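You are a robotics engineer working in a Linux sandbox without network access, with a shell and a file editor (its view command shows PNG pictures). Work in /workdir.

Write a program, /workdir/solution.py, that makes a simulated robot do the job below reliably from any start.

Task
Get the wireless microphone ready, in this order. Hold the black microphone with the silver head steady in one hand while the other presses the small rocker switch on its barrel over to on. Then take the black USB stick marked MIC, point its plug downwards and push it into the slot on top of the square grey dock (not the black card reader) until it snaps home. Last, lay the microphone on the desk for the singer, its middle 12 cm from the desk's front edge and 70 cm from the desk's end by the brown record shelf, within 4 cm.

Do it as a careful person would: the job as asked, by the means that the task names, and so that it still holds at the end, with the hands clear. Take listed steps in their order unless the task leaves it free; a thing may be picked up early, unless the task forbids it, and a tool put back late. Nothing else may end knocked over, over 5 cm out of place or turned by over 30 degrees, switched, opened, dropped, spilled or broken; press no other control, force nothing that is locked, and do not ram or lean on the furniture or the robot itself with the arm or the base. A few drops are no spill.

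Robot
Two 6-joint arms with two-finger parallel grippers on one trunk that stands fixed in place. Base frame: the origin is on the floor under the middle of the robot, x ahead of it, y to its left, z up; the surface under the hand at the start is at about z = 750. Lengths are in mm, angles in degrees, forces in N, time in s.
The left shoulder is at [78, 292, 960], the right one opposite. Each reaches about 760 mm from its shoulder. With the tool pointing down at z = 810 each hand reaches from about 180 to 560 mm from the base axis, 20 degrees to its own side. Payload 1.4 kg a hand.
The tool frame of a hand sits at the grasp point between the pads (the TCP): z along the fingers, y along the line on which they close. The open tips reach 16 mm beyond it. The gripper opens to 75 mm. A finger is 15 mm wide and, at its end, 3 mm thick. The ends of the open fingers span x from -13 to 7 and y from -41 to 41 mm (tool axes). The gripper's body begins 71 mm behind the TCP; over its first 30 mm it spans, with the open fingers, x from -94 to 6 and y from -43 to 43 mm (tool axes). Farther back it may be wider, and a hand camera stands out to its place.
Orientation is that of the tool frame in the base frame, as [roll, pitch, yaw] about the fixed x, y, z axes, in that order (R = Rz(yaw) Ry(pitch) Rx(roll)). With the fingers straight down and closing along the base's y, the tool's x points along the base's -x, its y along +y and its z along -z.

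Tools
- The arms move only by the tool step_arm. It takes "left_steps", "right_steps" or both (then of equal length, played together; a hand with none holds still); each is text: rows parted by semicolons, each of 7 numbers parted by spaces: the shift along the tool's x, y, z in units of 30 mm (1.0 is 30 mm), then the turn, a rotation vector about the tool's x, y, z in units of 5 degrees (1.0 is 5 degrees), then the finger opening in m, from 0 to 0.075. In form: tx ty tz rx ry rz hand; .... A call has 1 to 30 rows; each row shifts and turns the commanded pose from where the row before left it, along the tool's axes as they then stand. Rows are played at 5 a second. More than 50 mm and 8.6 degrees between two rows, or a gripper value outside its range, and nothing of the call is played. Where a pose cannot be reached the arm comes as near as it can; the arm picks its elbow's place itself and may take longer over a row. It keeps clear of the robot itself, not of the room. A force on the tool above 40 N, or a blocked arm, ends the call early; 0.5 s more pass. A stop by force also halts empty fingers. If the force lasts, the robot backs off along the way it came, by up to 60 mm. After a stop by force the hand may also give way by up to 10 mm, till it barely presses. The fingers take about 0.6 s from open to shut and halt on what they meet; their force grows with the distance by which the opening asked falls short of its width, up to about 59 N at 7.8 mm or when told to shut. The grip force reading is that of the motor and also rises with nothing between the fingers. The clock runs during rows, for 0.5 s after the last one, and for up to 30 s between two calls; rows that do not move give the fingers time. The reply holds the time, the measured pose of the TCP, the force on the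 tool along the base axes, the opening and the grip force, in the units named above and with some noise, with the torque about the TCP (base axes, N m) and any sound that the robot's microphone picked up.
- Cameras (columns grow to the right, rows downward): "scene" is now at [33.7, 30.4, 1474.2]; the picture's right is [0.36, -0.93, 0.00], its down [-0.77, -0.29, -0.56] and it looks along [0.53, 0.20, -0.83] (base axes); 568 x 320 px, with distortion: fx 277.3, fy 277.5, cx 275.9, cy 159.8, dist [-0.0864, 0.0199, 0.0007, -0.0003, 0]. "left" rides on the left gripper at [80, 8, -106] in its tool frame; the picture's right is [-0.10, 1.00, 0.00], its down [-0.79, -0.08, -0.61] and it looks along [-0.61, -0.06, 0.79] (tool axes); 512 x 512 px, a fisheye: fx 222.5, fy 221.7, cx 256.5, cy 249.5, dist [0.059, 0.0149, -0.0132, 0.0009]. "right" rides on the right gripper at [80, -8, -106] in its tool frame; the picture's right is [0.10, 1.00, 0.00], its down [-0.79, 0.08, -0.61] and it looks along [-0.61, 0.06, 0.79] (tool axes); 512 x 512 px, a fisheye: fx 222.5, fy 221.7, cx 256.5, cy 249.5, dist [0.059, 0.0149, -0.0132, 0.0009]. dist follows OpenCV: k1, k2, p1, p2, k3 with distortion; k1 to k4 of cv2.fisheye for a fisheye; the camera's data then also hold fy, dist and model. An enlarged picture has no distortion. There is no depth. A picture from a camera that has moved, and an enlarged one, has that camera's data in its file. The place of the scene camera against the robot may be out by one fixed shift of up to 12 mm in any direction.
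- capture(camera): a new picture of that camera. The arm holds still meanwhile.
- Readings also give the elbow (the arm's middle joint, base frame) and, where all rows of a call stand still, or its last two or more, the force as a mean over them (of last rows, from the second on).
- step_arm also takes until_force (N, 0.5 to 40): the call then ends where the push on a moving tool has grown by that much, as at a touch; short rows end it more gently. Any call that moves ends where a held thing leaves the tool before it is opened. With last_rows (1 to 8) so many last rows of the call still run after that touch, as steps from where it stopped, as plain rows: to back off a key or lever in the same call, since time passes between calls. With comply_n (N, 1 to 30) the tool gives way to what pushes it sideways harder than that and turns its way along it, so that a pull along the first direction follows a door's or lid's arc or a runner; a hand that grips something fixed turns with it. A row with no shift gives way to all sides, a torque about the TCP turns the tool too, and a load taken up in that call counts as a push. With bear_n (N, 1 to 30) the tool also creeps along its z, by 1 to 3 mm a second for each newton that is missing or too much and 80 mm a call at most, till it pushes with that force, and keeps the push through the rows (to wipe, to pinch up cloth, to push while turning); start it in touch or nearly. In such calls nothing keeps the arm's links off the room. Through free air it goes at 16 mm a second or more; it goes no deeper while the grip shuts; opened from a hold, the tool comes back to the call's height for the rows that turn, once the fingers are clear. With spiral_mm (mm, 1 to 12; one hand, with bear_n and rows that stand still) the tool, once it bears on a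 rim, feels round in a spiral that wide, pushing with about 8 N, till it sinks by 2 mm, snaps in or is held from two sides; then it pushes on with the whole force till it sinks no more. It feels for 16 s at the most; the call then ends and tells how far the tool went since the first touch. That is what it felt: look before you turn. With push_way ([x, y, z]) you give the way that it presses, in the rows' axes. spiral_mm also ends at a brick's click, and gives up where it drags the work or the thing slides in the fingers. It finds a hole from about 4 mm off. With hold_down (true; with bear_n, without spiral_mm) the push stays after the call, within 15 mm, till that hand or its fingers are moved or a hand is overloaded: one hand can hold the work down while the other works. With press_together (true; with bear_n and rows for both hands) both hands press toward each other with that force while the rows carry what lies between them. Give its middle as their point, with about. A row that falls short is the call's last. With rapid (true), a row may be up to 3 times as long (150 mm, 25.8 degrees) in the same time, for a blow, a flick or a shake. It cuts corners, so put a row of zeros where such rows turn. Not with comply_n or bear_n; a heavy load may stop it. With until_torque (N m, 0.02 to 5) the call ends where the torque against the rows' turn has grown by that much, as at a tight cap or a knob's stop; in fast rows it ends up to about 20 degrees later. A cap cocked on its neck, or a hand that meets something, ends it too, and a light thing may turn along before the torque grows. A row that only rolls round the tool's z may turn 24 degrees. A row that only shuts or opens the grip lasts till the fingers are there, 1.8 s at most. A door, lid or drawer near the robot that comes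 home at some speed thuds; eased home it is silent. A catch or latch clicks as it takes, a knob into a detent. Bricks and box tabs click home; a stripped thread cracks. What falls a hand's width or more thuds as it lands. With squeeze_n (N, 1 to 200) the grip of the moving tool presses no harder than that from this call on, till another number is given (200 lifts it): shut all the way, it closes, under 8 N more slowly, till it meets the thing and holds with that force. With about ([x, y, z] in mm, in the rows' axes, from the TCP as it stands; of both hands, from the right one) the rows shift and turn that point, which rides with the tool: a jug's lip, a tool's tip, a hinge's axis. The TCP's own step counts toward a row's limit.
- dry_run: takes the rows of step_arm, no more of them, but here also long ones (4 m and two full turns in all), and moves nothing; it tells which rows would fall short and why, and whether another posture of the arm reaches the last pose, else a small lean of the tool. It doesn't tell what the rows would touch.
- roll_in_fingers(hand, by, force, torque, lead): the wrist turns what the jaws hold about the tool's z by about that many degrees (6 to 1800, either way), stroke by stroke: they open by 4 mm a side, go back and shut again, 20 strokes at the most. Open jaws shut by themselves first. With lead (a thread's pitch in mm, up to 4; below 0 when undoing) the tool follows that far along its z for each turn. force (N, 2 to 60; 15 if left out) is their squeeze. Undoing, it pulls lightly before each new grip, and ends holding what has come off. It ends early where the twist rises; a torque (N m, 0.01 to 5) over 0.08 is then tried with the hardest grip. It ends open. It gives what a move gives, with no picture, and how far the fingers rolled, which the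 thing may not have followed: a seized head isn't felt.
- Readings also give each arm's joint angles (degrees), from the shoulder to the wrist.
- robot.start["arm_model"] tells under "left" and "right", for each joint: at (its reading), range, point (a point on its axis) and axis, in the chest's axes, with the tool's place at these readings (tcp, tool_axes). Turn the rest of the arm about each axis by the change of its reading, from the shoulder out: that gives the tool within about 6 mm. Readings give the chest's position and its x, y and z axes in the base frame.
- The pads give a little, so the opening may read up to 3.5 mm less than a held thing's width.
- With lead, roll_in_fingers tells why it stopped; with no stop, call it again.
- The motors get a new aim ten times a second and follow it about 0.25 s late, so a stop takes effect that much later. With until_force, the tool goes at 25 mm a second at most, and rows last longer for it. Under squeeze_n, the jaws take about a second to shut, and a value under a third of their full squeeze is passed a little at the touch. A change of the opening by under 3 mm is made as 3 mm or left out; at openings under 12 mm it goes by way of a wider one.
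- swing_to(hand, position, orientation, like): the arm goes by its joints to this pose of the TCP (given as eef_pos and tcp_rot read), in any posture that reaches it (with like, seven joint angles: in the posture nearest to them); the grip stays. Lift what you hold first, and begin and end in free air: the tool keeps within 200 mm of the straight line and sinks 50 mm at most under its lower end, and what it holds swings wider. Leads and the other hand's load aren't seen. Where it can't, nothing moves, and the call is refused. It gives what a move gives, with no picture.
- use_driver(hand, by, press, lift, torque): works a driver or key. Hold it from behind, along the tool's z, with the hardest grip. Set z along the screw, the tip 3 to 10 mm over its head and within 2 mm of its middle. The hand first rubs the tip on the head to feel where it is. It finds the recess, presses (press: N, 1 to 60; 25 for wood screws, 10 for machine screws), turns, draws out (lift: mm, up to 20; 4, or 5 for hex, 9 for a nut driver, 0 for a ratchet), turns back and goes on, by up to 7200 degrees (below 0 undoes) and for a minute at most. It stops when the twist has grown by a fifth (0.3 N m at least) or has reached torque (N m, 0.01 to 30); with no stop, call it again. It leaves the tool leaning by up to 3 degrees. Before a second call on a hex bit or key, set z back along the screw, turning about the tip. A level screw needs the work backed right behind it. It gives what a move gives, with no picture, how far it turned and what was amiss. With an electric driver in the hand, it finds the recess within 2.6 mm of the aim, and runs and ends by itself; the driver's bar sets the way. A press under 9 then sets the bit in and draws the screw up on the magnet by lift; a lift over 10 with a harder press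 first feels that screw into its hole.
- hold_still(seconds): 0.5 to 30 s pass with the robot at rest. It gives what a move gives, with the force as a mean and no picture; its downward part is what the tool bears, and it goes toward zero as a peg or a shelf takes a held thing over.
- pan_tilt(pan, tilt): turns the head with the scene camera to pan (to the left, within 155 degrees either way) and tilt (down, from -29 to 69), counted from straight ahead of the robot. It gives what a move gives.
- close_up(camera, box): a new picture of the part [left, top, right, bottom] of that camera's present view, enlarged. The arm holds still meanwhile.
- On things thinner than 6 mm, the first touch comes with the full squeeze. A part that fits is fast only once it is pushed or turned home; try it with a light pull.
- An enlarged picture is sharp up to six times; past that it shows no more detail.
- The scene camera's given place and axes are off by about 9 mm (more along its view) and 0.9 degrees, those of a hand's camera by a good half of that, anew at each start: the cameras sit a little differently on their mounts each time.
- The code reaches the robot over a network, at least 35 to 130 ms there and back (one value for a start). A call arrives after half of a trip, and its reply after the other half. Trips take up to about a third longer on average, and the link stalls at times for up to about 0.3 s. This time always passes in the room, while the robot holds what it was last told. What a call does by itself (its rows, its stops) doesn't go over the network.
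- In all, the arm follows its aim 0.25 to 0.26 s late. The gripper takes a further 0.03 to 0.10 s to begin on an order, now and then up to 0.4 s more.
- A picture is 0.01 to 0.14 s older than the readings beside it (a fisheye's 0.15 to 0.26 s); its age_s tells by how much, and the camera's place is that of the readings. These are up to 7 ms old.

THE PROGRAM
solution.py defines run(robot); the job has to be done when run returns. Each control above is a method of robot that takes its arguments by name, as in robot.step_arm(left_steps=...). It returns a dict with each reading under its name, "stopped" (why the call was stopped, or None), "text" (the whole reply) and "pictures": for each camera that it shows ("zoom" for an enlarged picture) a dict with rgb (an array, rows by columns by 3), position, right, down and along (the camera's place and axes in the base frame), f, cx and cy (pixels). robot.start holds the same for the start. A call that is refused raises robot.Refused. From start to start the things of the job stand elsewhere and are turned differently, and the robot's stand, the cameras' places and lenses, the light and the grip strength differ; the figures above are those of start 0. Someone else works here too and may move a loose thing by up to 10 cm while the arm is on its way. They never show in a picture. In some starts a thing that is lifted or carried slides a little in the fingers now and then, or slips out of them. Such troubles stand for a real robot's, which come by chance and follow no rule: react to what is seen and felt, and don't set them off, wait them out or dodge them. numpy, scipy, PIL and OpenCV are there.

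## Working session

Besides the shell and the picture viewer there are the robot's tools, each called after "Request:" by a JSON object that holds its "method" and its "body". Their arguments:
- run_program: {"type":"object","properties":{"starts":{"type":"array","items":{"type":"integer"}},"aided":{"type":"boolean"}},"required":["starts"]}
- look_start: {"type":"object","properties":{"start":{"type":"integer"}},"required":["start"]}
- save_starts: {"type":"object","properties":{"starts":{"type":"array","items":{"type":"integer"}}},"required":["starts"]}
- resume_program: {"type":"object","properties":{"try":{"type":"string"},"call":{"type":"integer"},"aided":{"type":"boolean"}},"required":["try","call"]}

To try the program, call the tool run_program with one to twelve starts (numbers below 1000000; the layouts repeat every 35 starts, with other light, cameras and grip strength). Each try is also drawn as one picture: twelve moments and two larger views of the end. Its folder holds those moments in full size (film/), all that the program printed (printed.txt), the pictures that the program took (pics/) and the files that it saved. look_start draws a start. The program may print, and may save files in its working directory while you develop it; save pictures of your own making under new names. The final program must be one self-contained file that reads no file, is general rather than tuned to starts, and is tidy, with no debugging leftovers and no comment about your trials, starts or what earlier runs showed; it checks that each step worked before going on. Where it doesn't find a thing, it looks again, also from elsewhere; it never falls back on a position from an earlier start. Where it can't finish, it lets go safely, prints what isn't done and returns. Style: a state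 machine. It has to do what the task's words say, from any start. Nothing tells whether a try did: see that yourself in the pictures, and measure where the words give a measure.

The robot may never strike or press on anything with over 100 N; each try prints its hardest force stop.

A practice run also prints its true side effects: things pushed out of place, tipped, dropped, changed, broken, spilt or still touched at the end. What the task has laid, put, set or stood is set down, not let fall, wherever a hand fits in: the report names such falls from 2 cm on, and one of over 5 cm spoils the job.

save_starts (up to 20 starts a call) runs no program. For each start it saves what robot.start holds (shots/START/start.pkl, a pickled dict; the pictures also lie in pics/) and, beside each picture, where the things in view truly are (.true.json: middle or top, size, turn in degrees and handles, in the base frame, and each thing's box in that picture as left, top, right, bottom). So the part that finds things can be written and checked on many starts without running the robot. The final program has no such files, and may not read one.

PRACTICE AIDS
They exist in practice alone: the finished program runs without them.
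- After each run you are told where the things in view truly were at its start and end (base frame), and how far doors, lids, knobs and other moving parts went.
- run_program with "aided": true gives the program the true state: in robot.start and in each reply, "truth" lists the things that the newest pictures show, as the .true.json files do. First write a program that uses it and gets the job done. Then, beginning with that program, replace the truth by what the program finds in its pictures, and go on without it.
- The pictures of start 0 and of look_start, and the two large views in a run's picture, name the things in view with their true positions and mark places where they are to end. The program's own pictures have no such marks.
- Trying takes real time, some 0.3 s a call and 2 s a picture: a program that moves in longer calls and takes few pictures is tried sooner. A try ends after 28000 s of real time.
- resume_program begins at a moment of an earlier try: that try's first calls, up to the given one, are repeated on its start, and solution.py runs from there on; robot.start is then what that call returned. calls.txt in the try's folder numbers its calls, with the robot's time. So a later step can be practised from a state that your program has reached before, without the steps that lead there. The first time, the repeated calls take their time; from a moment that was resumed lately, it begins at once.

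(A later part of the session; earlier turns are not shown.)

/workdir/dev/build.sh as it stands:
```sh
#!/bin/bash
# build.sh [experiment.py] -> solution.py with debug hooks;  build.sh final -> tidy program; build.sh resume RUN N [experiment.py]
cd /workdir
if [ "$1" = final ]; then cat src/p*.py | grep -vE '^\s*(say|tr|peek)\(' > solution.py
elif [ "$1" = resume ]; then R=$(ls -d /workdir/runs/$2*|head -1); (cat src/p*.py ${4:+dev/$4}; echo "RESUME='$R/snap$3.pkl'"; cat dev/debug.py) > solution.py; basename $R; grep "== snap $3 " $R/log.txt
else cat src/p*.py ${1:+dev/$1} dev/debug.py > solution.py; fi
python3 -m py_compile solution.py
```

```bash
cd /workdir && cat src/p5*; cat dev/brief.sh; cat dev/few.py; dev/build.sh few.py; wc -l solution.py
```

```text
# ---------------------------------------------------------------- choosing poses

SINGERS_PLACE = np.array([700.0, 120.0, 0.0])  # from the desk's corner by the shelf
SHADE = 280  # how far ahead the robot's own shadow lies on the desk
PARKED = {side: leaning(-UP, -AHEAD, 0, np.zeros(3), np.array(place))
          for side, place in (("left", (250, 470, 1030)), ("right", (230, -500, 1030)))}


def optimise(merit, low, high, draws=250):
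    """The values between low and high with the best merit, by random draws that close in; and that merit."""
    dice = np.random.default_rng(0)
    low, high = np.array(low, float), np.array(high, float)
    best, top = None, -np.inf
    for width, count in ((None, draws), (0.25, 150), (0.1, 150), (0.04, 150)):
        for _ in range(count):
            values = np.clip(dice.normal(best, width * (high - low)), low, high) if width else dice.uniform(low, high)
            value = merit(*values)
            if value > top:
                best, top = values, value
    return best, top


def backdrop(lens, points, desk, obstacles):
    """How far the lines of sight past these points keep from all that is not bare, lit desk."""
    sight = unit(points - lens)
    behind = points + sight * ((DESK - points[:, 2]) / np.minimum(sight[:, 2], -0.3))[:, None]
    lines = np.linspace(points, behind, 5)[1:].reshape(-1, 3)
    return min(Balls(lines, np.zeros(len(lines))).gap(obstacles), desk.margin(behind).min(), behind[:, 0].min() - SHADE,
               300 * (-sight[:, 2].max() - 0.45))


def plan_gauging(side, swing, desk, obstacles):
    """Where a hand's camera has the bare desk behind the open fingers."""
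    fingers = np.array([(0, y, z) for y in (-40, 40) for z in (16, -10)])

    def tool(x, y):
        place = np.array([x, y, DESK + 70])
        return leaning(-UP, heading(bearing(SHOULDERS[side] - place) + swing), 0, TIP, place)

    def merit(x, y):
        pose = tool(x, y)
        return min(3 * room_for(side, 66, obstacles, pose), backdrop(pose @ LENS, pose @ fingers, desk, obstacles))

    return tool(*optimise(merit, (280, -300), (560, 300))[0])


def mic_grip(lean, along):
    """The tool across the barrel and leant toward its tail, with the tips below the axis."""
    return leaning(-UP, -AHEAD, lean, TIP, np.array([along + lean / 3, 0, -14.0]))


def neck_grip(lean):
    """The same between the switch and the head, and so shallow that the hand can tilt about the barrel."""
    return leaning(-UP, -AHEAD, lean, TIP, np.array([-3 + lean / 5, 0, -8 - lean / 10]))


def lifted(mic):
    """Just off the desk; the head is held higher, as it sags."""
    return mic.moved(40 * UP, -8 * np.cross(UP, mic.R[:, 0]))


def plan_rest(thing, obstacles):
    """A place near a thing's own with room to lay it down."""
    places = [thing.place.moved((x, y, 0)) for x in range(-30, 31, 10) for y in range(-30, 31, 10)]
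    return max(places, key=lambda place: min(thing.body.at(place).gap(obstacles), 25) - thing.place.gap_to(place)[0] / 4)


def plan_laying(mic, grip, place, desk, obstacles):
    """How the microphone is best turned at a place."""

    def laid(yaw):
        return mic.moved((place - mic.p) * [1, 1, 0], yaw * UP)

    def merit(yaw):
        body = MIC_BODY.at(laid(yaw))
        room = min(room_for("left", 60, obstacles, laid(yaw) @ grip.inv()), body.gap(obstacles), desk.margin(body.centres).min())
        return min(room, 20) - abs(yaw) / 20

    return laid(max(range(-60, 91, 5), key=merit))


def plan_press(mic, hold, desk, obstacles):
    """Where the left hand offers the microphone, and the right hand's pose on the end of its switch."""
    left, right = hand_body(32).at(hold.inv()), hand_body(3)

    def poses(x, y, yaw, roll, twist, tilt, lean):
        offered = lifted(mic.moved((x, y, 0), yaw * UP) @ Pose(R=turn((roll - roll_of(mic)) * AHEAD)))
        return offered, offered @ Pose(PRESS_POINT, turn(tilt * LEFT)) @ leaning(-UP, heading(twist - 90), lean, FINGER_END, np.zeros(3))

    def merit(*values):
        offered, tool = poses(*values)
        reach = min(slack("left", offered @ hold.inv()), slack("right", tool, tool.moved(60 * UP)))
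        if reach < 0:
            return reach - 100
        body = MIC_BODY.at(offered)
        way = body + MIC_BODY.at(mic.line_to(offered, np.hypot(*values[:2]) / 1.9 + 1, 90)[0])
        room = min(reach, left.at(offered).gap(right.at(tool)), right.at(tool).gap(obstacles), left.at(offered).height(),
                   way.gap(obstacles) + 15 - min(5, MIC_BODY.at(mic).gap(obstacles)), desk.margin(body.centres).min())
        behind = body.at(Pose(40 * unit(offered.p - tool @ LENS))).gap(obstacles)
        return min(room, 16) + min(behind, 15) / 5 - np.sum(np.abs(values) / (80, 80, 20, 10, 10, 8, 3))

    return poses(*optimise(merit, (-200, -200, -35, -20, -30, 0, -8), (80, 80, 35, 25, 30, 45, 30), 800)[0])


SEATED = Pose(15 * UP, np.column_stack([-UP, -AHEAD, LEFT]))  # the stick in the dock
PLUG = 27 * AHEAD
PAD = np.array([-3.0, 0.0, 11.5])
STAND_OFF = 45  # from where the right hand closes in on the offered stick
STEEP = 55  # the least lean at which a hand that points along the stick can take it off the desk


def tail_grip(side, lean):
    """The tool on the stick's tail, pointing to the plug and leant toward the side that a roll would turn up."""
    return Pose(R=turn(-side * AHEAD)) @ leaning(AHEAD, UP, lean, PAD, np.array([-13.0, 0, 0]))


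def desk_grip(roll, camera, lean, along):
    """The tool across the stick as it lies, with its camera toward the plug (+1) or the tail (-1)."""
    low = 9.5 if roll % 180 else 4.5
    grip = leaning(-UP, camera * AHEAD, lean, TIP, np.array([along, 0, -low]))
    return Pose(R=turn(-roll * AHEAD)) @ grip.moved(max(0.0, -low - (grip @ HEEL)[2]) * UP)


def room_for(side, opening, obstacles, tool, lift=70):
    """The least of the joints' slack and the hand's clearances, at a pose and above it."""
    reach = slack(side, tool, tool.moved(lift * UP))
    if reach < 0:
        return reach - 100
    hand = hand_body(opening).at(tool)
    return min(reach, hand.gap(obstacles), hand.height() + 12)


CORNERS = [np.array([x, y, 0.0]) for x in (-1, 1) for y in (-1, 1)]
HALF = np.array([1, 0.5, 0])  # of the tilt across the slot, where room is short


def entering(corner, share, plug):
    """The stick with its plug at a place on the dock, tipped by a share of the tilt that makes a corner of the plug lead."""
    R = turn(np.cross(UP, corner) * 14 * share) @ SEATED.R
    return Pose(plug - R @ PLUG, R)


def corner_room(dock, corner, grip, obstacles):
    """The room for the right hand while this corner leads; its camera has to look down on the dock."""
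    tool = entering(corner, 1, 0 * UP) @ grip
    return min(room_for("right", 20, obstacles, dock @ tool, 15), ((tool @ LENS)[2] - 25) / 2)


def plan_corners(dock, hold, obstacles):
    """The corners that can lead, best first: the arm drags the plug more surely away from its shoulder."""
    outward = heading(bearing(dock.p - SHOULDERS["right"]))
    rooms = [(corner_room(dock, corner, hold.inv(), obstacles), corner) for corner in CORNERS]
    if max(room for room, _ in rooms) < 5:
        rooms += [(corner_room(dock, corner * HALF, hold.inv(), obstacles), corner * HALF) for corner in CORNERS]
    rooms.sort(key=lambda item: -min(item[0], 8) - 2 * outward @ dock.R @ item[1])
    return [corner for room, corner in rooms if room >= min(5, rooms[0][0])]


def plan_insertion(dock, obstacles, up):
    """For each side of the stick, the right hand's best lean toward it, best first. The side that is up is taken
    straight off the desk."""
    plans = []
    for side in (0, 90, 180, -90):
        for lean in (STEEP,) if side == up else range(20, 56, 5):
            grip = tail_grip(side, lean)
            tipped = max(corner_room(dock, corner, grip, obstacles) for corner in CORNERS)
            room = min(room_for("right", 20, obstacles, dock @ SEATED @ grip, 60), tipped + 2)
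            plans.append((min(room, 20) - abs(lean - 30) / 4, side, lean))
    return sorted(plans, reverse=True)


def plan_handover(left_grip, right_grip, desk, obstacles):
    """Where the left hand offers the stick to the right one."""
    left, right = hand_body(20).at(left_grip), hand_body(54).at(right_grip)
    hands = left + right + right.at(Pose(-STAND_OFF * right_grip.R[:, 2])) + STICK_BODY
    tips = np.array([(0, y, z) for y in (-30, 30) for z in (16, -STAND_OFF)])

    def offered(x, y, height, yaw, pitch, roll):
        return flat((x, y, DESK + height), yaw) @ Pose(R=turn(pitch * LEFT) @ turn(roll * AHEAD))

    def merit(*values):
        stick = offered(*values)
        tool = stick @ right_grip
        reach = min(slack("left", stick @ left_grip), slack("right", tool, tool.moved(-STAND_OFF * tool.R[:, 2])))
        if reach < 0:
            return reach - 100
        body = hands.at(stick)
        room = min(reach, body.gap(obstacles) - 10, body.height() - 5, desk.margin(stick.p) / 3)
        sight = backdrop(stick @ left_grip @ LENS, tool @ tips, desk, obstacles)
        return min(room, 10) + min(room, 20) / 3 + min(sight, 25) / 3 - values[2] / 20

    return offered(*optimise(merit, (300, -150, 25, -30, 0, -60), (500, 100, 110, 130, 75, 60), 1500)[0])


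def plan_waiting(hold, desk, obstacles):
    """Where the right hand holds the stick low over the desk, well to the right of what the head has to see."""

    def tool(x, y, lean):
        plug = np.array([x, y, DESK + 45])
        return leaning(-UP, heading(bearing(SHOULDERS["right"] - plug)), lean, hold @ PLUG, plug)

    def merit(x, y, lean):
        pose = tool(x, y, lean)
        room = min(room_for("right", 20, obstacles, pose), STICK_BODY.at(pose @ hold).gap(obstacles) - 15, desk.margin(pose.p) - 50)
        return min(room, 12) - max(y + 280, 0) / 15 - x / 100

    return tool(*optimise(merit, (290, -400, 0), (460, -100, 35))[0])


def plan_putting_down(near, hold, desk, obstacles):
    """The right hand, leant as far as the desk lets it, with the plug or its fingers on the desk."""

    def tool(x, y, yaw):
        pose = leaning(-UP, heading(yaw), -38, HEEL, np.array([x, y, DESK]))
        return pose.moved(max(0.0, DESK - 4 - (pose @ hold @ PLUG)[2]) * UP)

    def merit(*values):
        pose = tool(*values)
        stick = pose @ hold
        room = min(room_for("right", 40, obstacles, pose), STICK_BODY.at(stick).gap(obstacles) - 20, desk.margin(stick.p) - 50)
        return min(room, 10) - near.gap_to(stick)[0] / 40

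    return tool(*optimise(merit, (260, -350, -90), (520, 50, 150), 500)[0])


def plan_move(stick, side, grip, wanted, desk, obstacles):
    """Where one hand should lay the stick for a wanted (side, grip) to take it; and the room that this leaves."""

    def laid(x, y, yaw):
        return stick_lying((x, y), yaw, round(roll_of(stick) / 90) * 90)

    def merit(*values):
        pose = laid(*values)
        room = min(room_for(side, 40, obstacles, pose @ grip), room_for(wanted[0], 40, obstacles, pose @ wanted[1]),
                   STICK_BODY.at(pose).gap(obstacles) - 20, desk.margin(pose.p) - 50)
        return min(room, 18) - np.dot(stick.gap_to(pose), (1 / 40, 1 / 30))

    values, top = optimise(merit, (*(stick.p[:2] - 200), -180), (*(stick.p[:2] + 200), 180), 800)
    return top, laid(*values)
#!/bin/bash
# brief.sh RUN: states with their weakest fits, setbacks and key notes
cd /workdir; for R in $(ls -d runs/$1*); do echo "--- $R"; python3 - $R <<'PY'
import sys,re
out=[];cur=None
for l in open(sys.argv[1]+'/log.txt'):
    l=re.sub(r'\s+',' ',l.strip()).replace('[ ','[').replace(' ]',']')
    if l.startswith('=='):
        w=l.split(); out.append(f'\n{w[2]}:{w[3]}@{w[5]}')
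    elif l.startswith('fit'):
        w=l.split(); out.append(f' {w[1]}{w[2][:2]}{w[3][1:]}')
    elif l.startswith('!!'): out.append(' '+l[:150])
    elif l.startswith(('# insertion','# move','# miss','# upright','# pressed')): out.append(' <'+l[2:75]+'>')
    elif l.startswith('# find'): out.append(' f'+l.split(']')[1].split()[0])
print(''.join(out).replace('\n',' | '))
PY
done
MOST_SETBACKS=5
1827 solution.py
```

Request:
{"method": "run_program", "body": {"starts": [122,123,124,125,126,127,128,129,130]}}

```text
start 122: the program ran to its end; ended at 872 s after 515 calls; force stops 0; side effects: none; picture: runs/078_start122/film.png
truly, at the start (base frame, mm): wireless microphone middle [522.0, 101.0, 772.0], turned -135.0 degrees; microphone switch middle [516.0, 124.0, 787.0], turned to -10.0 degrees (shut -10.0, open 10.0); usb dock middle [599.0, -108.0, 767.0], turned 18.0 degrees; pitch wheel middle [382.0, -403.0, 790.0], turned to -0.0 degrees (shut -40.0, open 40.0); modulation wheel middle [361.0, -425.0, 790.0], turned to -0.0 degrees (shut 0.0, open 80.0); octave down button middle [425.0, -445.0, 807.0], slid to -0.0 (shut 0.0, open 2.0); volume slider middle [338.0, -447.0, 813.0], slid to 22.0 (shut 0.0, open 44.0); octave up button middle [405.0, -466.0, 807.0], slid to -0.0 (shut 0.0, open 2.0); usb stick middle [545.0, -240.0, 754.0], turned -65.0 degrees; midi keyboard power switch middle [382.0, -489.0, 808.0], turned to 10.0 degrees (shut -10.0, open 10.0); first octave c key middle [322.0, -477.0, 799.0], turned to -0.0 degrees (shut 0.0, open 3.0); usb stick middle [561.0, -351.0, 754.0], turned -73.0 degrees; usb stick middle [582.0, -306.0, 754.0], turned -35.0 degrees; usb stick middle [585.0, -259.0, 754.0], turned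 -57.0 degrees; first octave c sharp key middle [338.0, -508.0, 804.0], turned to -0.0 degrees (shut 0.0, open 3.0); first octave d key middle [305.0, -497.0, 799.0], turned to -0.0 degrees (shut 0.0, open 3.0)
truly, at the end (base frame, mm): wireless microphone middle [371.0, -85.0, 772.0], turned 14.0 degrees; microphone switch middle [355.0, -67.0, 758.0], turned to 10.0 degrees (shut -10.0, open 10.0); usb dock middle [663.0, -51.0, 764.0], turned 83.0 degrees; first octave f key middle [272.0, -528.0, 799.0], turned to -0.0 degrees (shut 0.0, open 3.0); first octave g key middle [255.0, -547.0, 799.0], turned to -0.0 degrees (shut 0.0, open 3.0); first octave e key middle [286.0, -515.0, 799.0], turned to -0.0 degrees (shut 0.0, open 3.0); first octave a key middle [237.0, -566.0, 799.0], turned to -0.0 degrees (shut 0.0, open 3.0); first octave f sharp key middle [289.0, -559.0, 804.0], turned to -0.0 degrees (shut 0.0, open 3.0); first octave g sharp key middle [270.0, -579.0, 804.0], turned to -0.0 degrees (shut 0.0, open 3.0); first octave d key middle [305.0, -497.0, 799.0], turned to -0.0 degrees (shut 0.0, open 3.0); first octave b key middle [219.0, -584.0, 799.0], turned to -0.0 degrees (shut 0.0, open 3.0); first octave d sharp key middle [318.0, -529.0, 804.0], turned to -0.0 degrees (shut 0.0, open 3.0); first octave a sharp key middle [251.0, -599.0, 804.0], turned to -0.0 degrees (shut 0.0, open 3.0); second octave c key middle [206.0, -598.0, 799.0], turned to -0.0 degrees (shut 0.0, open 3.0); volume slider middle [338.0, -447.0, 813.0], slid to 22.0 (shut 0.0, open 44.0); first octave c key middle [322.0, -477.0, 799.0], turned to -0.0 degrees (shut 0.0, open 3.0)
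truly, parts that move: microphone switch turns from -10 (shut) to 10 (open) degrees: -10 at the start, -10 to 10 on the way, 10 at the end; pitch wheel turns from -40 (shut) to 40 (open) degrees: -0 at the start, -0 to -0 on the way, -0 at the end; modulation wheel turns from 0 (shut) to 80 (open) degrees: -0 at the start, -0 to -0 on the way, -0 at the end; octave down button slides from 0 (shut) to 2 (open) mm: -0 at the start, -0 to -0 on the way, -0 at the end; volume slider slides from 0 (shut) to 44 (open) mm: 22 at the start, 22 to 22 on the way, 22 at the end; octave up button slides from 0 (shut) to 2 (open) mm: -0 at the start, -0 to -0 on the way, -0 at the end; midi keyboard power switch turns from -10 (shut) to 10 (open) degrees: 10 at the start, 10 to 10 on the way, 10 at the end; first octave c key turns from 0 (shut) to 3 (open) degrees: -0 at the start, -0 to -0 on the way, -0 at the end
enter_slot: the right arm cannot reach that far
aim_stick: the right arm cannot reach that far
lay_mic: a move fell short: stopped in row 7 (left hand): the held thing left the tool; the commanded pose is now the measured one
done: switch the microphone on
done: plug the MIC stick into the dock
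done: lay the microphone at the singer's place

start 123: the program ran to its end; ended at 567 s after 337 calls; force stops 0; side effects: none; picture: runs/078_start123/film.png
truly, at the start (base frame, mm): wireless microphone middle [557.0, 137.0, 772.0], turned -135.0 degrees; microphone switch middle [552.0, 159.0, 787.0], turned to -10.0 degrees (shut -10.0, open 10.0); usb dock middle [605.0, -49.0, 764.0], turned -61.0 degrees; desk front top [173.0, -315.0, 750.0], turned -135.0 degrees; pitch wheel middle [417.0, -368.0, 790.0], turned to -0.0 degrees (shut -40.0, open 40.0); modulation wheel middle [396.0, -389.0, 790.0], turned to -0.0 degrees (shut 0.0, open 80.0); volume slider middle [374.0, -412.0, 813.0], slid to 22.0 (shut 0.0, open 44.0); octave down button middle [461.0, -409.0, 807.0], slid to -0.0 (shut 0.0, open 2.0); octave up button middle [440.0, -431.0, 807.0], slid to -0.0 (shut 0.0, open 2.0); first octave c key middle [358.0, -442.0, 799.0], turned to -0.0 degrees (shut 0.0, open 3.0); midi keyboard power switch middle [418.0, -454.0, 808.0], turned to 10.0 degrees (shut -10.0, open 10.0); first octave d key middle [341.0, -462.0, 799.0], turned to -0.0 degrees (shut 0.0, open 3.0); first octave c sharp key middle [373.0, -473.0, 804.0], turned to -0.0 degrees (shut 0.0, open 3.0); first octave e key middle [322.0, -480.0, 799.0], turned to -0.0 degrees (shut 0.0, open 3.0); first octave d sharp key middle [353.0, -494.0, 804.0], turned to -0.0 degrees (shut 0.0, open 3.0); first octave f key middle [307.0, -493.0, 799.0], turned to -0.0 degrees (shut 0.0, open 3.0)
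truly, at the end (base frame, mm): wireless microphone middle [397.0, -54.0, 772.0], turned -152.0 degrees; microphone switch middle [400.0, -28.0, 782.0], turned to 10.0 degrees (shut -10.0, open 10.0); usb dock middle [613.0, -38.0, 764.0], turned -64.0 degrees; desk front top [173.0, -315.0, 750.0], turned -135.0 degrees; first octave b key middle [254.0, -548.0, 799.0], turned to -0.0 degrees (shut 0.0, open 3.0); first octave a key middle [273.0, -531.0, 799.0], turned to -0.0 degrees (shut 0.0, open 3.0); second octave c key middle [242.0, -563.0, 799.0], turned to -0.0 degrees (shut 0.0, open 3.0); first octave g key middle [291.0, -512.0, 799.0], turned to -0.0 degrees (shut 0.0, open 3.0); first octave a sharp key middle [286.0, -564.0, 804.0], turned to -0.0 degrees (shut 0.0, open 3.0); first octave g sharp key middle [305.0, -544.0, 804.0], turned to -0.0 degrees (shut 0.0, open 3.0); first octave f key middle [307.0, -493.0, 799.0], turned to -0.0 degrees (shut 0.0, open 3.0); second octave d key middle [224.0, -583.0, 799.0], turned to -0.0 degrees (shut 0.0, open 3.0); second octave c sharp key middle [257.0, -594.0, 804.0], turned to -0.0 degrees (shut 0.0, open 3.0); first octave f sharp key middle [324.0, -524.0, 804.0], turned to -0.0 degrees (shut 0.0, open 3.0); first octave e key middle [322.0, -480.0, 799.0], turned to -0.0 degrees (shut 0.0, open 3.0); second octave e key middle [205.0, -601.0, 799.0], turned to -0.0 degrees (shut 0.0, open 3.0)
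truly, parts that move: microphone switch turns from -10 (shut) to 10 (open) degrees: -10 at the start, -10 to 10 on the way, 10 at the end; pitch wheel turns from -40 (shut) to 40 (open) degrees: -0 at the start, -0 to -0 on the way, -0 at the end; modulation wheel turns from 0 (shut) to 80 (open) degrees: -0 at the start, -0 to -0 on the way, -0 at the end; volume slider slides from 0 (shut) to 44 (open) mm: 22 at the start, 22 to 22 on the way, 22 at the end; octave down button slides from 0 (shut) to 2 (open) mm: -0 at the start, -0 to -0 on the way, -0 at the end; octave up button slides from 0 (shut) to 2 (open) mm: -0 at the start, -0 to -0 on the way, -0 at the end; first octave c key turns from 0 (shut) to 3 (open) degrees: -0 at the start, -0 to -0 on the way, -0 at the end; midi keyboard power switch turns from -10 (shut) to 10 (open) degrees: 10 at the start, 10 to 10 on the way, 10 at the end
take_mic: a move fell short: stopped in row 9 (left hand): the held thing left the tool; the commanded pose is now the measured one
done: switch the microphone on
done: plug the MIC stick into the dock
done: lay the microphone at the singer's place

start 124: the program ran to its end; ended at 331 s after 189 calls; force stops 0; side effects: none; picture: runs/078_start124/film.png
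truly, at the start (base frame, mm): wireless microphone middle [522.0, 172.0, 772.0], turned -135.0 degrees; microphone switch middle [516.0, 195.0, 787.0], turned to -10.0 degrees (shut -10.0, open 10.0); usb dock middle [574.0, -12.0, 766.0], turned 177.0 degrees; pitch wheel middle [382.0, -332.0, 790.0], turned to -0.0 degrees (shut -40.0, open 40.0); octave down button middle [425.0, -374.0, 807.0], slid to -0.0 (shut 0.0, open 2.0); modulation wheel middle [361.0, -354.0, 790.0], turned to -0.0 degrees (shut 0.0, open 80.0); volume slider middle [338.0, -376.0, 813.0], slid to 22.0 (shut 0.0, open 44.0); octave up button middle [405.0, -396.0, 807.0], slid to -0.0 (shut 0.0, open 2.0); midi keyboard power switch middle [382.0, -419.0, 808.0], turned to 10.0 degrees (shut -10.0, open 10.0); first octave c key middle [322.0, -407.0, 799.0], turned to -0.0 degrees (shut 0.0, open 3.0); first octave c sharp key middle [338.0, -438.0, 804.0], turned to -0.0 degrees (shut 0.0, open 3.0); first octave d key middle [305.0, -426.0, 799.0], turned to -0.0 degrees (shut 0.0, open 3.0); first octave d sharp key middle [318.0, -458.0, 804.0], turned to -0.0 degrees (shut 0.0, open 3.0); first octave e key middle [286.0, -444.0, 799.0], turned to -0.0 degrees (shut 0.0, open 3.0); usb stick middle [561.0, -280.0, 754.0], turned -73.0 degrees; first octave f key middle [272.0, -457.0, 799.0], turned to -0.0 degrees (shut 0.0, open 3.0)
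truly, at the end (base frame, mm): wireless microphone middle [378.0, -10.0, 772.0], turned -138.0 degrees; microphone switch middle [373.0, 12.0, 787.0], turned to 10.0 degrees (shut -10.0, open 10.0); usb dock middle [575.0, -15.0, 766.0], turned 178.0 degrees; first octave a sharp key middle [251.0, -528.0, 804.0], turned to -0.0 degrees (shut 0.0, open 3.0); first octave g sharp key middle [270.0, -508.0, 804.0], turned to -0.0 degrees (shut 0.0, open 3.0); first octave a key middle [237.0, -495.0, 799.0], turned to -0.0 degrees (shut 0.0, open 3.0); first octave b key middle [219.0, -513.0, 799.0], turned to -0.0 degrees (shut 0.0, open 3.0); second octave c sharp key middle [222.0, -559.0, 804.0], turned to -0.0 degrees (shut 0.0, open 3.0); second octave c key middle [206.0, -528.0, 799.0], turned to -0.0 degrees (shut 0.0, open 3.0); first octave g key middle [255.0, -477.0, 799.0], turned to -0.0 degrees (shut 0.0, open 3.0); first octave f sharp key middle [289.0, -489.0, 804.0], turned to -0.0 degrees (shut 0.0, open 3.0); second octave d key middle [189.0, -548.0, 799.0], turned to -0.0 degrees (shut 0.0, open 3.0); first octave f key middle [272.0, -457.0, 799.0], turned to -0.0 degrees (shut 0.0, open 3.0); second octave d sharp key middle [202.0, -579.0, 804.0], turned to -0.0 degrees (shut 0.0, open 3.0); first octave e key middle [286.0, -444.0, 799.0], turned to -0.0 degrees (shut 0.0, open 3.0); second octave e key middle [170.0, -566.0, 799.0], turned to -0.0 degrees (shut 0.0, open 3.0)
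truly, parts that move: microphone switch turns from -10 (shut) to 10 (open) degrees: -10 at the start, -10 to 10 on the way, 10 at the end; pitch wheel turns from -40 (shut) to 40 (open) degrees: -0 at the start, -0 to -0 on the way, -0 at the end; octave down button slides from 0 (shut) to 2 (open) mm: -0 at the start, -0 to -0 on the way, -0 at the end; modulation wheel turns from 0 (shut) to 80 (open) degrees: -0 at the start, -0 to -0 on the way, -0 at the end; volume slider slides from 0 (shut) to 44 (open) mm: 22 at the start, 22 to 22 on the way, 22 at the end; octave up button slides from 0 (shut) to 2 (open) mm: -0 at the start, -0 to -0 on the way, -0 at the end; midi keyboard power switch turns from -10 (shut) to 10 (open) degrees: 10 at the start, 10 to 10 on the way, 10 at the end; first octave c key turns from 0 (shut) to 3 (open) degrees: -0 at the start, -0 to -0 on the way, -0 at the end
done: switch the microphone on
done: plug the MIC stick into the dock
done: lay the microphone at the singer's place

start 125: the program ran to its end; ended at 470 s after 277 calls; force stops 0; side effects: none; picture: runs/078_start125/film.png
truly, at the start (base frame, mm): wireless microphone middle [522.0, 30.0, 772.0], turned -135.0 degrees; usb dock middle [570.0, -195.0, 766.0], turned 29.0 degrees; microphone receiver middle [410.0, -85.0, 754.0], turned -135.0 degrees; reader cord middle [555.0, -125.0, 758.0]; pitch wheel middle [382.0, -474.0, 790.0], turned to -0.0 degrees (shut -40.0, open 40.0); usb stick middle [545.0, -310.0, 754.0], turned -65.0 degrees
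truly, at the end (base frame, mm): wireless microphone middle [368.0, -141.0, 772.0], turned -136.0 degrees; microphone switch middle [363.0, -119.0, 787.0], turned to 10.0 degrees (shut -10.0, open 10.0); usb dock middle [578.0, -201.0, 766.0], turned 29.0 degrees; desk front top [138.0, -421.0, 750.0], turned -135.0 degrees; volume slider middle [338.0, -518.0, 813.0], slid to 22.0 (shut 0.0, open 44.0); first octave d key middle [305.0, -568.0, 799.0], turned to -0.0 degrees (shut 0.0, open 3.0); first octave c key middle [322.0, -548.0, 799.0], turned to -0.0 degrees (shut 0.0, open 3.0); first octave e key middle [286.0, -586.0, 799.0], turned to -0.0 degrees (shut 0.0, open 3.0); first octave f key middle [272.0, -599.0, 799.0], turned to -0.0 degrees (shut 0.0, open 3.0); first octave g key middle [255.0, -618.0, 799.0], turned to -0.0 degrees (shut 0.0, open 3.0); first octave c sharp key middle [338.0, -579.0, 804.0], turned to -0.0 degrees (shut 0.0, open 3.0); first octave d sharp key middle [318.0, -600.0, 804.0], turned to -0.0 degrees (shut 0.0, open 3.0); first octave f sharp key middle [289.0, -630.0, 804.0], turned to -0.0 degrees (shut 0.0, open 3.0); first octave a key middle [237.0, -637.0, 799.0], turned to -0.0 degrees (shut 0.0, open 3.0); modulation wheel middle [361.0, -495.0, 790.0], turned to -0.0 degrees (shut 0.0, open 80.0); first octave g sharp key middle [270.0, -650.0, 804.0], turned to -0.0 degrees (shut 0.0, open 3.0)
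truly, parts that move: pitch wheel turns from -40 (shut) to 40 (open) degrees: -0 at the start, -0 to -0 on the way, -0 at the end; volume slider slides from 0 (shut) to 44 (open) mm: 22 at the start, 22 to 22 on the way, 22 at the end; first octave d key turns from 0 (shut) to 3 (open) degrees: -0 at the start, -0 to -0 on the way, -0 at the end; first octave e key turns from 0 (shut) to 3 (open) degrees: -0 at the start, -0 to -0 on the way, -0 at the end; first octave c key turns from 0 (shut) to 3 (open) degrees: -0 at the start, -0 to -0 on the way, -0 at the end; first octave f key turns from 0 (shut) to 3 (open) degrees: -0 at the start, -0 to -0 on the way, -0 at the end; first octave g key turns from 0 (shut) to 3 (open) degrees: -0 at the start, -0 to -0 on the way, -0 at the end; first octave d sharp key turns from 0 (shut) to 3 (open) degrees: -0 at the start, -0 to -0 on the way, -0 at the end
done: switch the microphone on
done: plug the MIC stick into the dock
done: lay the microphone at the singer's place

start 126: the program ran to its end; ended at 472 s after 293 calls; force stops 0; side effects: none; picture: runs/078_start126/film.png
truly, at the start (base frame, mm): wireless microphone middle [487.0, 137.0, 772.0], turned -135.0 degrees; microphone switch middle [481.0, 159.0, 787.0], turned to -10.0 degrees (shut -10.0, open 10.0); usb dock middle [531.0, -66.0, 764.0], turned -152.0 degrees; pitch wheel middle [347.0, -368.0, 790.0], turned to -0.0 degrees (shut -40.0, open 40.0); octave down button middle [390.0, -409.0, 807.0], slid to -0.0 (shut 0.0, open 2.0); modulation wheel middle [326.0, -389.0, 790.0], turned to -0.0 degrees (shut 0.0, open 80.0); octave up button middle [369.0, -431.0, 807.0], slid to -0.0 (shut 0.0, open 2.0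); volume slider middle [303.0, -412.0, 813.0], slid to 22.0 (shut 0.0, open 44.0); midi keyboard power switch middle [347.0, -454.0, 808.0], turned to 10.0 degrees (shut -10.0, open 10.0); usb stick middle [526.0, -316.0, 754.0], turned -73.0 degrees; usb stick middle [510.0, -204.0, 754.0], turned -65.0 degrees; first octave c key middle [287.0, -442.0, 799.0], turned to -0.0 degrees (shut 0.0, open 3.0); usb stick middle [546.0, -270.0, 754.0], turned -35.0 degrees; usb stick middle [550.0, -224.0, 754.0], turned -57.0 degrees; first octave c sharp key middle [302.0, -473.0, 804.0], turned to -0.0 degrees (shut 0.0, open 3.0); first octave d key middle [270.0, -462.0, 799.0], turned to -0.0 degrees (shut 0.0, open 3.0)
truly, at the end (base frame, mm): wireless microphone middle [336.0, -59.0, 772.0], turned -155.0 degrees; microphone switch middle [338.0, -34.0, 784.0], turned to 10.0 degrees (shut -10.0, open 10.0); usb dock middle [532.0, -63.0, 764.0], turned -154.0 degrees; first octave f sharp key middle [253.0, -524.0, 804.0], turned to -0.0 degrees (shut 0.0, open 3.0); first octave g sharp key middle [234.0, -544.0, 804.0], turned to -0.0 degrees (shut 0.0, open 3.0); first octave f key middle [236.0, -493.0, 799.0], turned to -0.0 degrees (shut 0.0, open 3.0); first octave g key middle [220.0, -512.0, 799.0], turned to -0.0 degrees (shut 0.0, open 3.0); first octave d sharp key middle [282.0, -494.0, 804.0], turned to -0.0 degrees (shut 0.0, open 3.0); first octave e key middle [251.0, -480.0, 799.0], turned to -0.0 degrees (shut 0.0, open 3.0); first octave a key middle [202.0, -531.0, 799.0], turned to -0.0 degrees (shut 0.0, open 3.0); first octave a sharp key middle [215.0, -564.0, 804.0], turned to -0.0 degrees (shut 0.0, open 3.0); first octave d key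 middle [270.0, -462.0, 799.0], turned to -0.0 degrees (shut 0.0, open 3.0); first octave c sharp key middle [302.0, -473.0, 804.0], turned to -0.0 degrees (shut 0.0, open 3.0); first octave b key middle [183.0, -548.0, 799.0], turned to -0.0 degrees (shut 0.0, open 3.0); first octave c key middle [287.0, -442.0, 799.0], turned to -0.0 degrees (shut 0.0, open 3.0); volume slider middle [303.0, -412.0, 813.0], slid to 22.0 (shut 0.0, open 44.0)
truly, parts that move: microphone switch turns from -10 (shut) to 10 (open) degrees: -10 at the start, -10 to 10 on the way, 10 at the end; pitch wheel turns from -40 (shut) to 40 (open) degrees: -0 at the start, -0 to -0 on the way, -0 at the end; octave down button slides from 0 (shut) to 2 (open) mm: -0 at the start, -0 to -0 on the way, -0 at the end; modulation wheel turns from 0 (shut) to 80 (open) degrees: -0 at the start, -0 to -0 on the way, -0 at the end; octave up button slides from 0 (shut) to 2 (open) mm: -0 at the start, -0 to -0 on the way, -0 at the end; volume slider slides from 0 (shut) to 44 (open) mm: 22 at the start, 22 to 22 on the way, 22 at the end; midi keyboard power switch turns from -10 (shut) to 10 (open) degrees: 10 at the start, 10 to 10 on the way, 10 at the end; first octave c key turns from 0 (shut) to 3 (open) degrees: -0 at the start, -0 to -0 on the way, -0 at the end
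take_mic: a move fell short: stopped in row 6 (left hand): the held thing left the tool; the commanded pose is now the measured one
done: switch the microphone on
done: plug the MIC stick into the dock
done: lay the microphone at the singer's place

start 127: the program ran to its end; ended at 439 s after 248 calls; force stops 0; side effects: none; picture: runs/078_start127/film.png
truly, at the start (base frame, mm): wireless microphone middle [487.0, 137.0, 772.0], turned -135.0 degrees; microphone switch middle [481.0, 159.0, 787.0], turned to -10.0 degrees (shut -10.0, open 10.0); usb dock middle [530.0, -35.0, 766.0], turned 159.0 degrees; pitch wheel middle [347.0, -368.0, 790.0], turned to -0.0 degrees (shut -40.0, open 40.0); octave down button middle [390.0, -409.0, 807.0], slid to -0.0 (shut 0.0, open 2.0); modulation wheel middle [326.0, -389.0, 790.0], turned to -0.0 degrees (shut 0.0, open 80.0); octave up button middle [369.0, -431.0, 807.0], slid to -0.0 (shut 0.0, open 2.0); volume slider middle [303.0, -412.0, 813.0], slid to 22.0 (shut 0.0, open 44.0); midi keyboard power switch middle [347.0, -454.0, 808.0], turned to 10.0 degrees (shut -10.0, open 10.0); usb stick middle [526.0, -316.0, 754.0], turned -73.0 degrees; usb stick middle [510.0, -204.0, 754.0], turned -65.0 degrees; first octave c key middle [287.0, -442.0, 799.0], turned to -0.0 degrees (shut 0.0, open 3.0); usb stick middle [546.0, -270.0, 754.0], turned -35.0 degrees; first octave c sharp key middle [302.0, -473.0, 804.0], turned to -0.0 degrees (shut 0.0, open 3.0); usb stick middle [550.0, -224.0, 754.0], turned -57.0 degrees; first octave d key middle [270.0, -462.0, 799.0], turned to -0.0 degrees (shut 0.0, open 3.0)
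truly, at the end (base frame, mm): wireless microphone middle [333.0, -49.0, 772.0], turned -158.0 degrees; usb dock middle [521.0, -31.0, 766.0], turned 159.0 degrees; first octave f sharp key middle [253.0, -524.0, 804.0], turned to -0.0 degrees (shut 0.0, open 3.0); first octave g sharp key middle [234.0, -544.0, 804.0], turned to -0.0 degrees (shut 0.0, open 3.0); first octave g key middle [220.0, -512.0, 799.0], turned to -0.0 degrees (shut 0.0, open 3.0); first octave f key middle [236.0, -493.0, 799.0], turned to -0.0 degrees (shut 0.0, open 3.0); first octave d sharp key middle [282.0, -494.0, 804.0], turned to -0.0 degrees (shut 0.0, open 3.0); first octave e key middle [251.0, -480.0, 799.0], turned to -0.0 degrees (shut 0.0, open 3.0); first octave a key middle [202.0, -531.0, 799.0], turned to -0.0 degrees (shut 0.0, open 3.0); first octave a sharp key middle [215.0, -564.0, 804.0], turned to -0.0 degrees (shut 0.0, open 3.0); first octave d key middle [270.0, -462.0, 799.0], turned to -0.0 degrees (shut 0.0, open 3.0); first octave b key middle [183.0, -548.0, 799.0], turned to -0.0 degrees (shut 0.0, open 3.0); first octave c sharp key middle [302.0, -473.0, 804.0], turned to -0.0 degrees (shut 0.0, open 3.0); second octave c key middle [171.0, -563.0, 799.0], turned to -0.0 degrees (shut 0.0, open 3.0); second octave c sharp key middle [186.0, -594.0, 804.0], turned to -0.0 degrees (shut 0.0, open 3.0); first octave c key middle [287.0, -442.0, 799.0], turned to -0.0 degrees (shut 0.0, open 3.0)
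truly, parts that move: microphone switch turns from -10 (shut) to 10 (open) degrees: -10 at the start, -10 to 10 on the way, 10 at the end; pitch wheel turns from -40 (shut) to 40 (open) degrees: -0 at the start, -0 to -0 on the way, -0 at the end; octave down button slides from 0 (shut) to 2 (open) mm: -0 at the start, -0 to -0 on the way, -0 at the end; modulation wheel turns from 0 (shut) to 80 (open) degrees: -0 at the start, -0 to -0 on the way, -0 at the end; octave up button slides from 0 (shut) to 2 (open) mm: -0 at the start, -0 to -0 on the way, -0 at the end; volume slider slides from 0 (shut) to 44 (open) mm: 22 at the start, 22 to 22 on the way, 22 at the end; midi keyboard power switch turns from -10 (shut) to 10 (open) degrees: 10 at the start, 10 to 10 on the way, 10 at the end; first octave c key turns from 0 (shut) to 3 (open) degrees: -0 at the start, -0 to -0 on the way, -0 at the end
done: switch the microphone on
done: plug the MIC stick into the dock
done: lay the microphone at the singer's place

start 128: the program ran to its end; ended at 383 s after 216 calls; force stops 0; side effects: none; picture: runs/078_start128/film.png
truly, at the start (base frame, mm): wireless microphone middle [557.0, 66.0, 772.0], turned -135.0 degrees; usb dock middle [609.0, -98.0, 767.0], turned 170.0 degrees; desk front top [173.0, -385.0, 750.0], turned -135.0 degrees; microphone receiver middle [445.0, -49.0, 754.0], turned -135.0 degrees; pitch wheel middle [417.0, -438.0, 790.0], turned to -0.0 degrees (shut -40.0, open 40.0)
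truly, at the end (base frame, mm): wireless microphone middle [413.0, -112.0, 772.0], turned -138.0 degrees; microphone switch middle [409.0, -89.0, 787.0], turned to 10.0 degrees (shut -10.0, open 10.0); usb dock middle [613.0, -100.0, 766.0], turned 168.0 degrees; desk front top [173.0, -385.0, 750.0], turned -135.0 degrees; first octave f key middle [307.0, -563.0, 799.0], turned to -0.0 degrees (shut 0.0, open 3.0); first octave g key middle [291.0, -583.0, 799.0], turned to -0.0 degrees (shut 0.0, open 3.0); first octave e key middle [322.0, -550.0, 799.0], turned to -0.0 degrees (shut 0.0, open 3.0); first octave a key middle [273.0, -601.0, 799.0], turned to -0.0 degrees (shut 0.0, open 3.0); first octave d key middle [341.0, -532.0, 799.0], turned to -0.0 degrees (shut 0.0, open 3.0); first octave b key middle [254.0, -619.0, 799.0], turned to -0.0 degrees (shut 0.0, open 3.0); first octave f sharp key middle [324.0, -595.0, 804.0], turned to -0.0 degrees (shut 0.0, open 3.0); volume slider middle [374.0, -482.0, 813.0], slid to 22.0 (shut 0.0, open 44.0); first octave g sharp key middle [305.0, -615.0, 804.0], turned to -0.0 degrees (shut 0.0, open 3.0); first octave d sharp key middle [353.0, -564.0, 804.0], turned to -0.0 degrees (shut 0.0, open 3.0); first octave c key middle [358.0, -513.0, 799.0], turned to -0.0 degrees (shut 0.0, open 3.0); second octave c key middle [242.0, -634.0, 799.0], turned to -0.0 degrees (shut 0.0, open 3.0)
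truly, parts that move: pitch wheel turns from -40 (shut) to 40 (open) degrees: -0 at the start, -0 to -0 on the way, -0 at the end; first octave f key turns from 0 (shut) to 3 (open) degrees: -0 at the start, -0 to -0 on the way, -0 at the end; first octave g key turns from 0 (shut) to 3 (open) degrees: -0 at the start, -0 to -0 on the way, -0 at the end; first octave e key turns from 0 (shut) to 3 (open) degrees: -0 at the start, -0 to -0 on the way, -0 at the end; first octave a key turns from 0 (shut) to 3 (open) degrees: -0 at the start, -0 to -0 on the way, -0 at the end; first octave d key turns from 0 (shut) to 3 (open) degrees: -0 at the start, -0 to -0 on the way, -0 at the end; first octave b key turns from 0 (shut) to 3 (open) degrees: -0 at the start, -0 to -0 on the way, -0 at the end; first octave f sharp key turns from 0 (shut) to 3 (open) degrees: -0 at the start, -0 to -0 on the way, -0 at the end
done: switch the microphone on
done: plug the MIC stick into the dock
done: lay the microphone at the singer's place

start 129: the program ran to its end; ended at 780 s after 503 calls; force stops 0; side effects: none; picture: runs/078_start129/film.png
truly, at the start (base frame, mm): wireless microphone middle [522.0, 101.0, 772.0], turned -135.0 degrees; microphone switch middle [516.0, 124.0, 787.0], turned to -10.0 degrees (shut -10.0, open 10.0); usb dock middle [578.0, -81.0, 764.0], turned -47.0 degrees; pitch wheel middle [382.0, -403.0, 790.0], turned to -0.0 degrees (shut -40.0, open 40.0); modulation wheel middle [361.0, -425.0, 790.0], turned to -0.0 degrees (shut 0.0, open 80.0); octave down button middle [425.0, -445.0, 807.0], slid to -0.0 (shut 0.0, open 2.0); volume slider middle [338.0, -447.0, 813.0], slid to 22.0 (shut 0.0, open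 44.0); octave up button middle [405.0, -466.0, 807.0], slid to -0.0 (shut 0.0, open 2.0); midi keyboard power switch middle [382.0, -489.0, 808.0], turned to 10.0 degrees (shut -10.0, open 10.0); usb stick middle [545.0, -240.0, 754.0], turned -65.0 degrees; first octave c key middle [322.0, -477.0, 799.0], turned to -0.0 degrees (shut 0.0, open 3.0); usb stick middle [561.0, -351.0, 754.0], turned -73.0 degrees; usb stick middle [582.0, -306.0, 754.0], turned -35.0 degrees; first octave c sharp key middle [338.0, -508.0, 804.0], turned to -0.0 degrees (shut 0.0, open 3.0); usb stick middle [585.0, -259.0, 754.0], turned -57.0 degrees; first octave d key middle [305.0, -497.0, 799.0], turned to -0.0 degrees (shut 0.0, open 3.0)
truly, at the end (base frame, mm): wireless microphone middle [361.0, -96.0, 772.0], turned -136.0 degrees; microphone switch middle [356.0, -74.0, 787.0], turned to 10.0 degrees (shut -10.0, open 10.0); usb dock middle [634.0, -48.0, 764.0], turned -45.0 degrees; first octave f key middle [272.0, -528.0, 799.0], turned to -0.0 degrees (shut 0.0, open 3.0); first octave g key middle [255.0, -547.0, 799.0], turned to -0.0 degrees (shut 0.0, open 3.0); first octave e key middle [286.0, -515.0, 799.0], turned to -0.0 degrees (shut 0.0, open 3.0); first octave a key middle [237.0, -566.0, 799.0], turned to -0.0 degrees (shut 0.0, open 3.0); first octave f sharp key middle [289.0, -559.0, 804.0], turned to -0.0 degrees (shut 0.0, open 3.0); first octave g sharp key middle [270.0, -579.0, 804.0], turned to -0.0 degrees (shut 0.0, open 3.0); first octave d key middle [305.0, -497.0, 799.0], turned to -0.0 degrees (shut 0.0, open 3.0); first octave b key middle [219.0, -584.0, 799.0], turned to -0.0 degrees (shut 0.0, open 3.0); first octave d sharp key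 middle [318.0, -529.0, 804.0], turned to -0.0 degrees (shut 0.0, open 3.0); first octave a sharp key middle [251.0, -599.0, 804.0], turned to -0.0 degrees (shut 0.0, open 3.0); second octave c key middle [206.0, -598.0, 799.0], turned to -0.0 degrees (shut 0.0, open 3.0); volume slider middle [338.0, -447.0, 813.0], slid to 22.0 (shut 0.0, open 44.0); first octave c key middle [322.0, -477.0, 799.0], turned to -0.0 degrees (shut 0.0, open 3.0)
truly, parts that move: microphone switch turns from -10 (shut) to 10 (open) degrees: -10 at the start, -10 to 10 on the way, 10 at the end; pitch wheel turns from -40 (shut) to 40 (open) degrees: -0 at the start, -0 to -0 on the way, -0 at the end; modulation wheel turns from 0 (shut) to 80 (open) degrees: -0 at the start, -0 to -0 on the way, -0 at the end; octave down button slides from 0 (shut) to 2 (open) mm: -0 at the start, -0 to -0 on the way, -0 at the end; volume slider slides from 0 (shut) to 44 (open) mm: 22 at the start, 22 to 22 on the way, 22 at the end; octave up button slides from 0 (shut) to 2 (open) mm: -0 at the start, -0 to -0 on the way, -0 at the end; midi keyboard power switch turns from -10 (shut) to 10 (open) degrees: 10 at the start, 10 to 10 on the way, 10 at the end; first octave c key turns from 0 (shut) to 3 (open) degrees: -0 at the start, -0 to -0 on the way, -0 at the end
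push_home: a move fell short: stopped in row 11 (right hand): the arm was blocked; the commanded pose is now the measured one
leave_stick: a move fell short: out of reach
done: switch the microphone on
done: plug the MIC stick into the dock
done: lay the microphone at the singer's place

start 130: the program ran to its end; ended at 444 s after 250 calls; force stops 0; side effects: none; picture: runs/078_start130/film.png
truly, at the start (base frame, mm): wireless microphone middle [522.0, 101.0, 772.0], turned -135.0 degrees; usb dock middle [559.0, -120.0, 764.0], turned -33.0 degrees; microphone receiver middle [410.0, -14.0, 754.0], turned -135.0 degrees; pitch wheel middle [382.0, -403.0, 790.0], turned to -0.0 degrees (shut -40.0, open 40.0); modulation wheel middle [361.0, -425.0, 790.0], turned to -0.0 degrees (shut 0.0, open 80.0); volume slider middle [338.0, -447.0, 813.0], slid to 22.0 (shut 0.0, open 44.0); usb stick middle [545.0, -240.0, 754.0], turned -65.0 degrees; reader cord middle [585.0, -59.0, 760.0]; octave down button middle [425.0, -445.0, 807.0], slid to -0.0 (shut 0.0, open 2.0); first octave c key middle [322.0, -477.0, 799.0], turned to -0.0 degrees (shut 0.0, open 3.0); octave up button middle [405.0, -466.0, 807.0], slid to -0.0 (shut 0.0, open 2.0)
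truly, at the end (base frame, mm): wireless microphone middle [382.0, -71.0, 772.0], turned -123.0 degrees; microphone switch middle [371.0, -50.0, 787.0], turned to 10.0 degrees (shut -10.0, open 10.0); usb dock middle [550.0, -116.0, 764.0], turned -35.0 degrees; first octave f key middle [272.0, -528.0, 799.0], turned to -0.0 degrees (shut 0.0, open 3.0); first octave e key middle [286.0, -515.0, 799.0], turned to -0.0 degrees (shut 0.0, open 3.0); first octave g key middle [255.0, -547.0, 799.0], turned to -0.0 degrees (shut 0.0, open 3.0); first octave d key middle [305.0, -497.0, 799.0], turned to -0.0 degrees (shut 0.0, open 3.0); first octave f sharp key middle [289.0, -559.0, 804.0], turned to -0.0 degrees (shut 0.0, open 3.0); volume slider middle [338.0, -447.0, 813.0], slid to 22.0 (shut 0.0, open 44.0); first octave a key middle [237.0, -566.0, 799.0], turned to -0.0 degrees (shut 0.0, open 3.0); first octave d sharp key middle [318.0, -529.0, 804.0], turned to -0.0 degrees (shut 0.0, open 3.0); first octave g sharp key middle [270.0, -579.0, 804.0], turned to -0.0 degrees (shut 0.0, open 3.0); first octave c key middle [322.0, -477.0, 799.0], turned to -0.0 degrees (shut 0.0, open 3.0); first octave c sharp key middle [338.0, -508.0, 804.0], turned to -0.0 degrees (shut 0.0, open 3.0); first octave b key middle [219.0, -584.0, 799.0], turned to -0.0 degrees (shut 0.0, open 3.0); first octave a sharp key middle [251.0, -599.0, 804.0], turned to -0.0 degrees (shut 0.0, open 3.0)
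truly, parts that move: pitch wheel turns from -40 (shut) to 40 (open) degrees: -0 at the start, -0 to -0 on the way, -0 at the end; modulation wheel turns from 0 (shut) to 80 (open) degrees: -0 at the start, -0 to -0 on the way, -0 at the end; volume slider slides from 0 (shut) to 44 (open) mm: 22 at the start, 22 to 22 on the way, 22 at the end; octave down button slides from 0 (shut) to 2 (open) mm: -0 at the start, -0 to -0 on the way, -0 at the end; first octave c key turns from 0 (shut) to 3 (open) degrees: -0 at the start, -0 to -0 on the way, -0 at the end; octave up button slides from 0 (shut) to 2 (open) mm: -0 at the start, -0 to -0 on the way, -0 at the end; first octave f key turns from 0 (shut) to 3 (open) degrees: -0 at the start, -0 to -0 on the way, -0 at the end; first octave e key turns from 0 (shut) to 3 (open) degrees: -0 at the start, -0 to -0 on the way, -0 at the end
done: switch the microphone on
done: plug the MIC stick into the dock
done: lay the microphone at the singer's place
```

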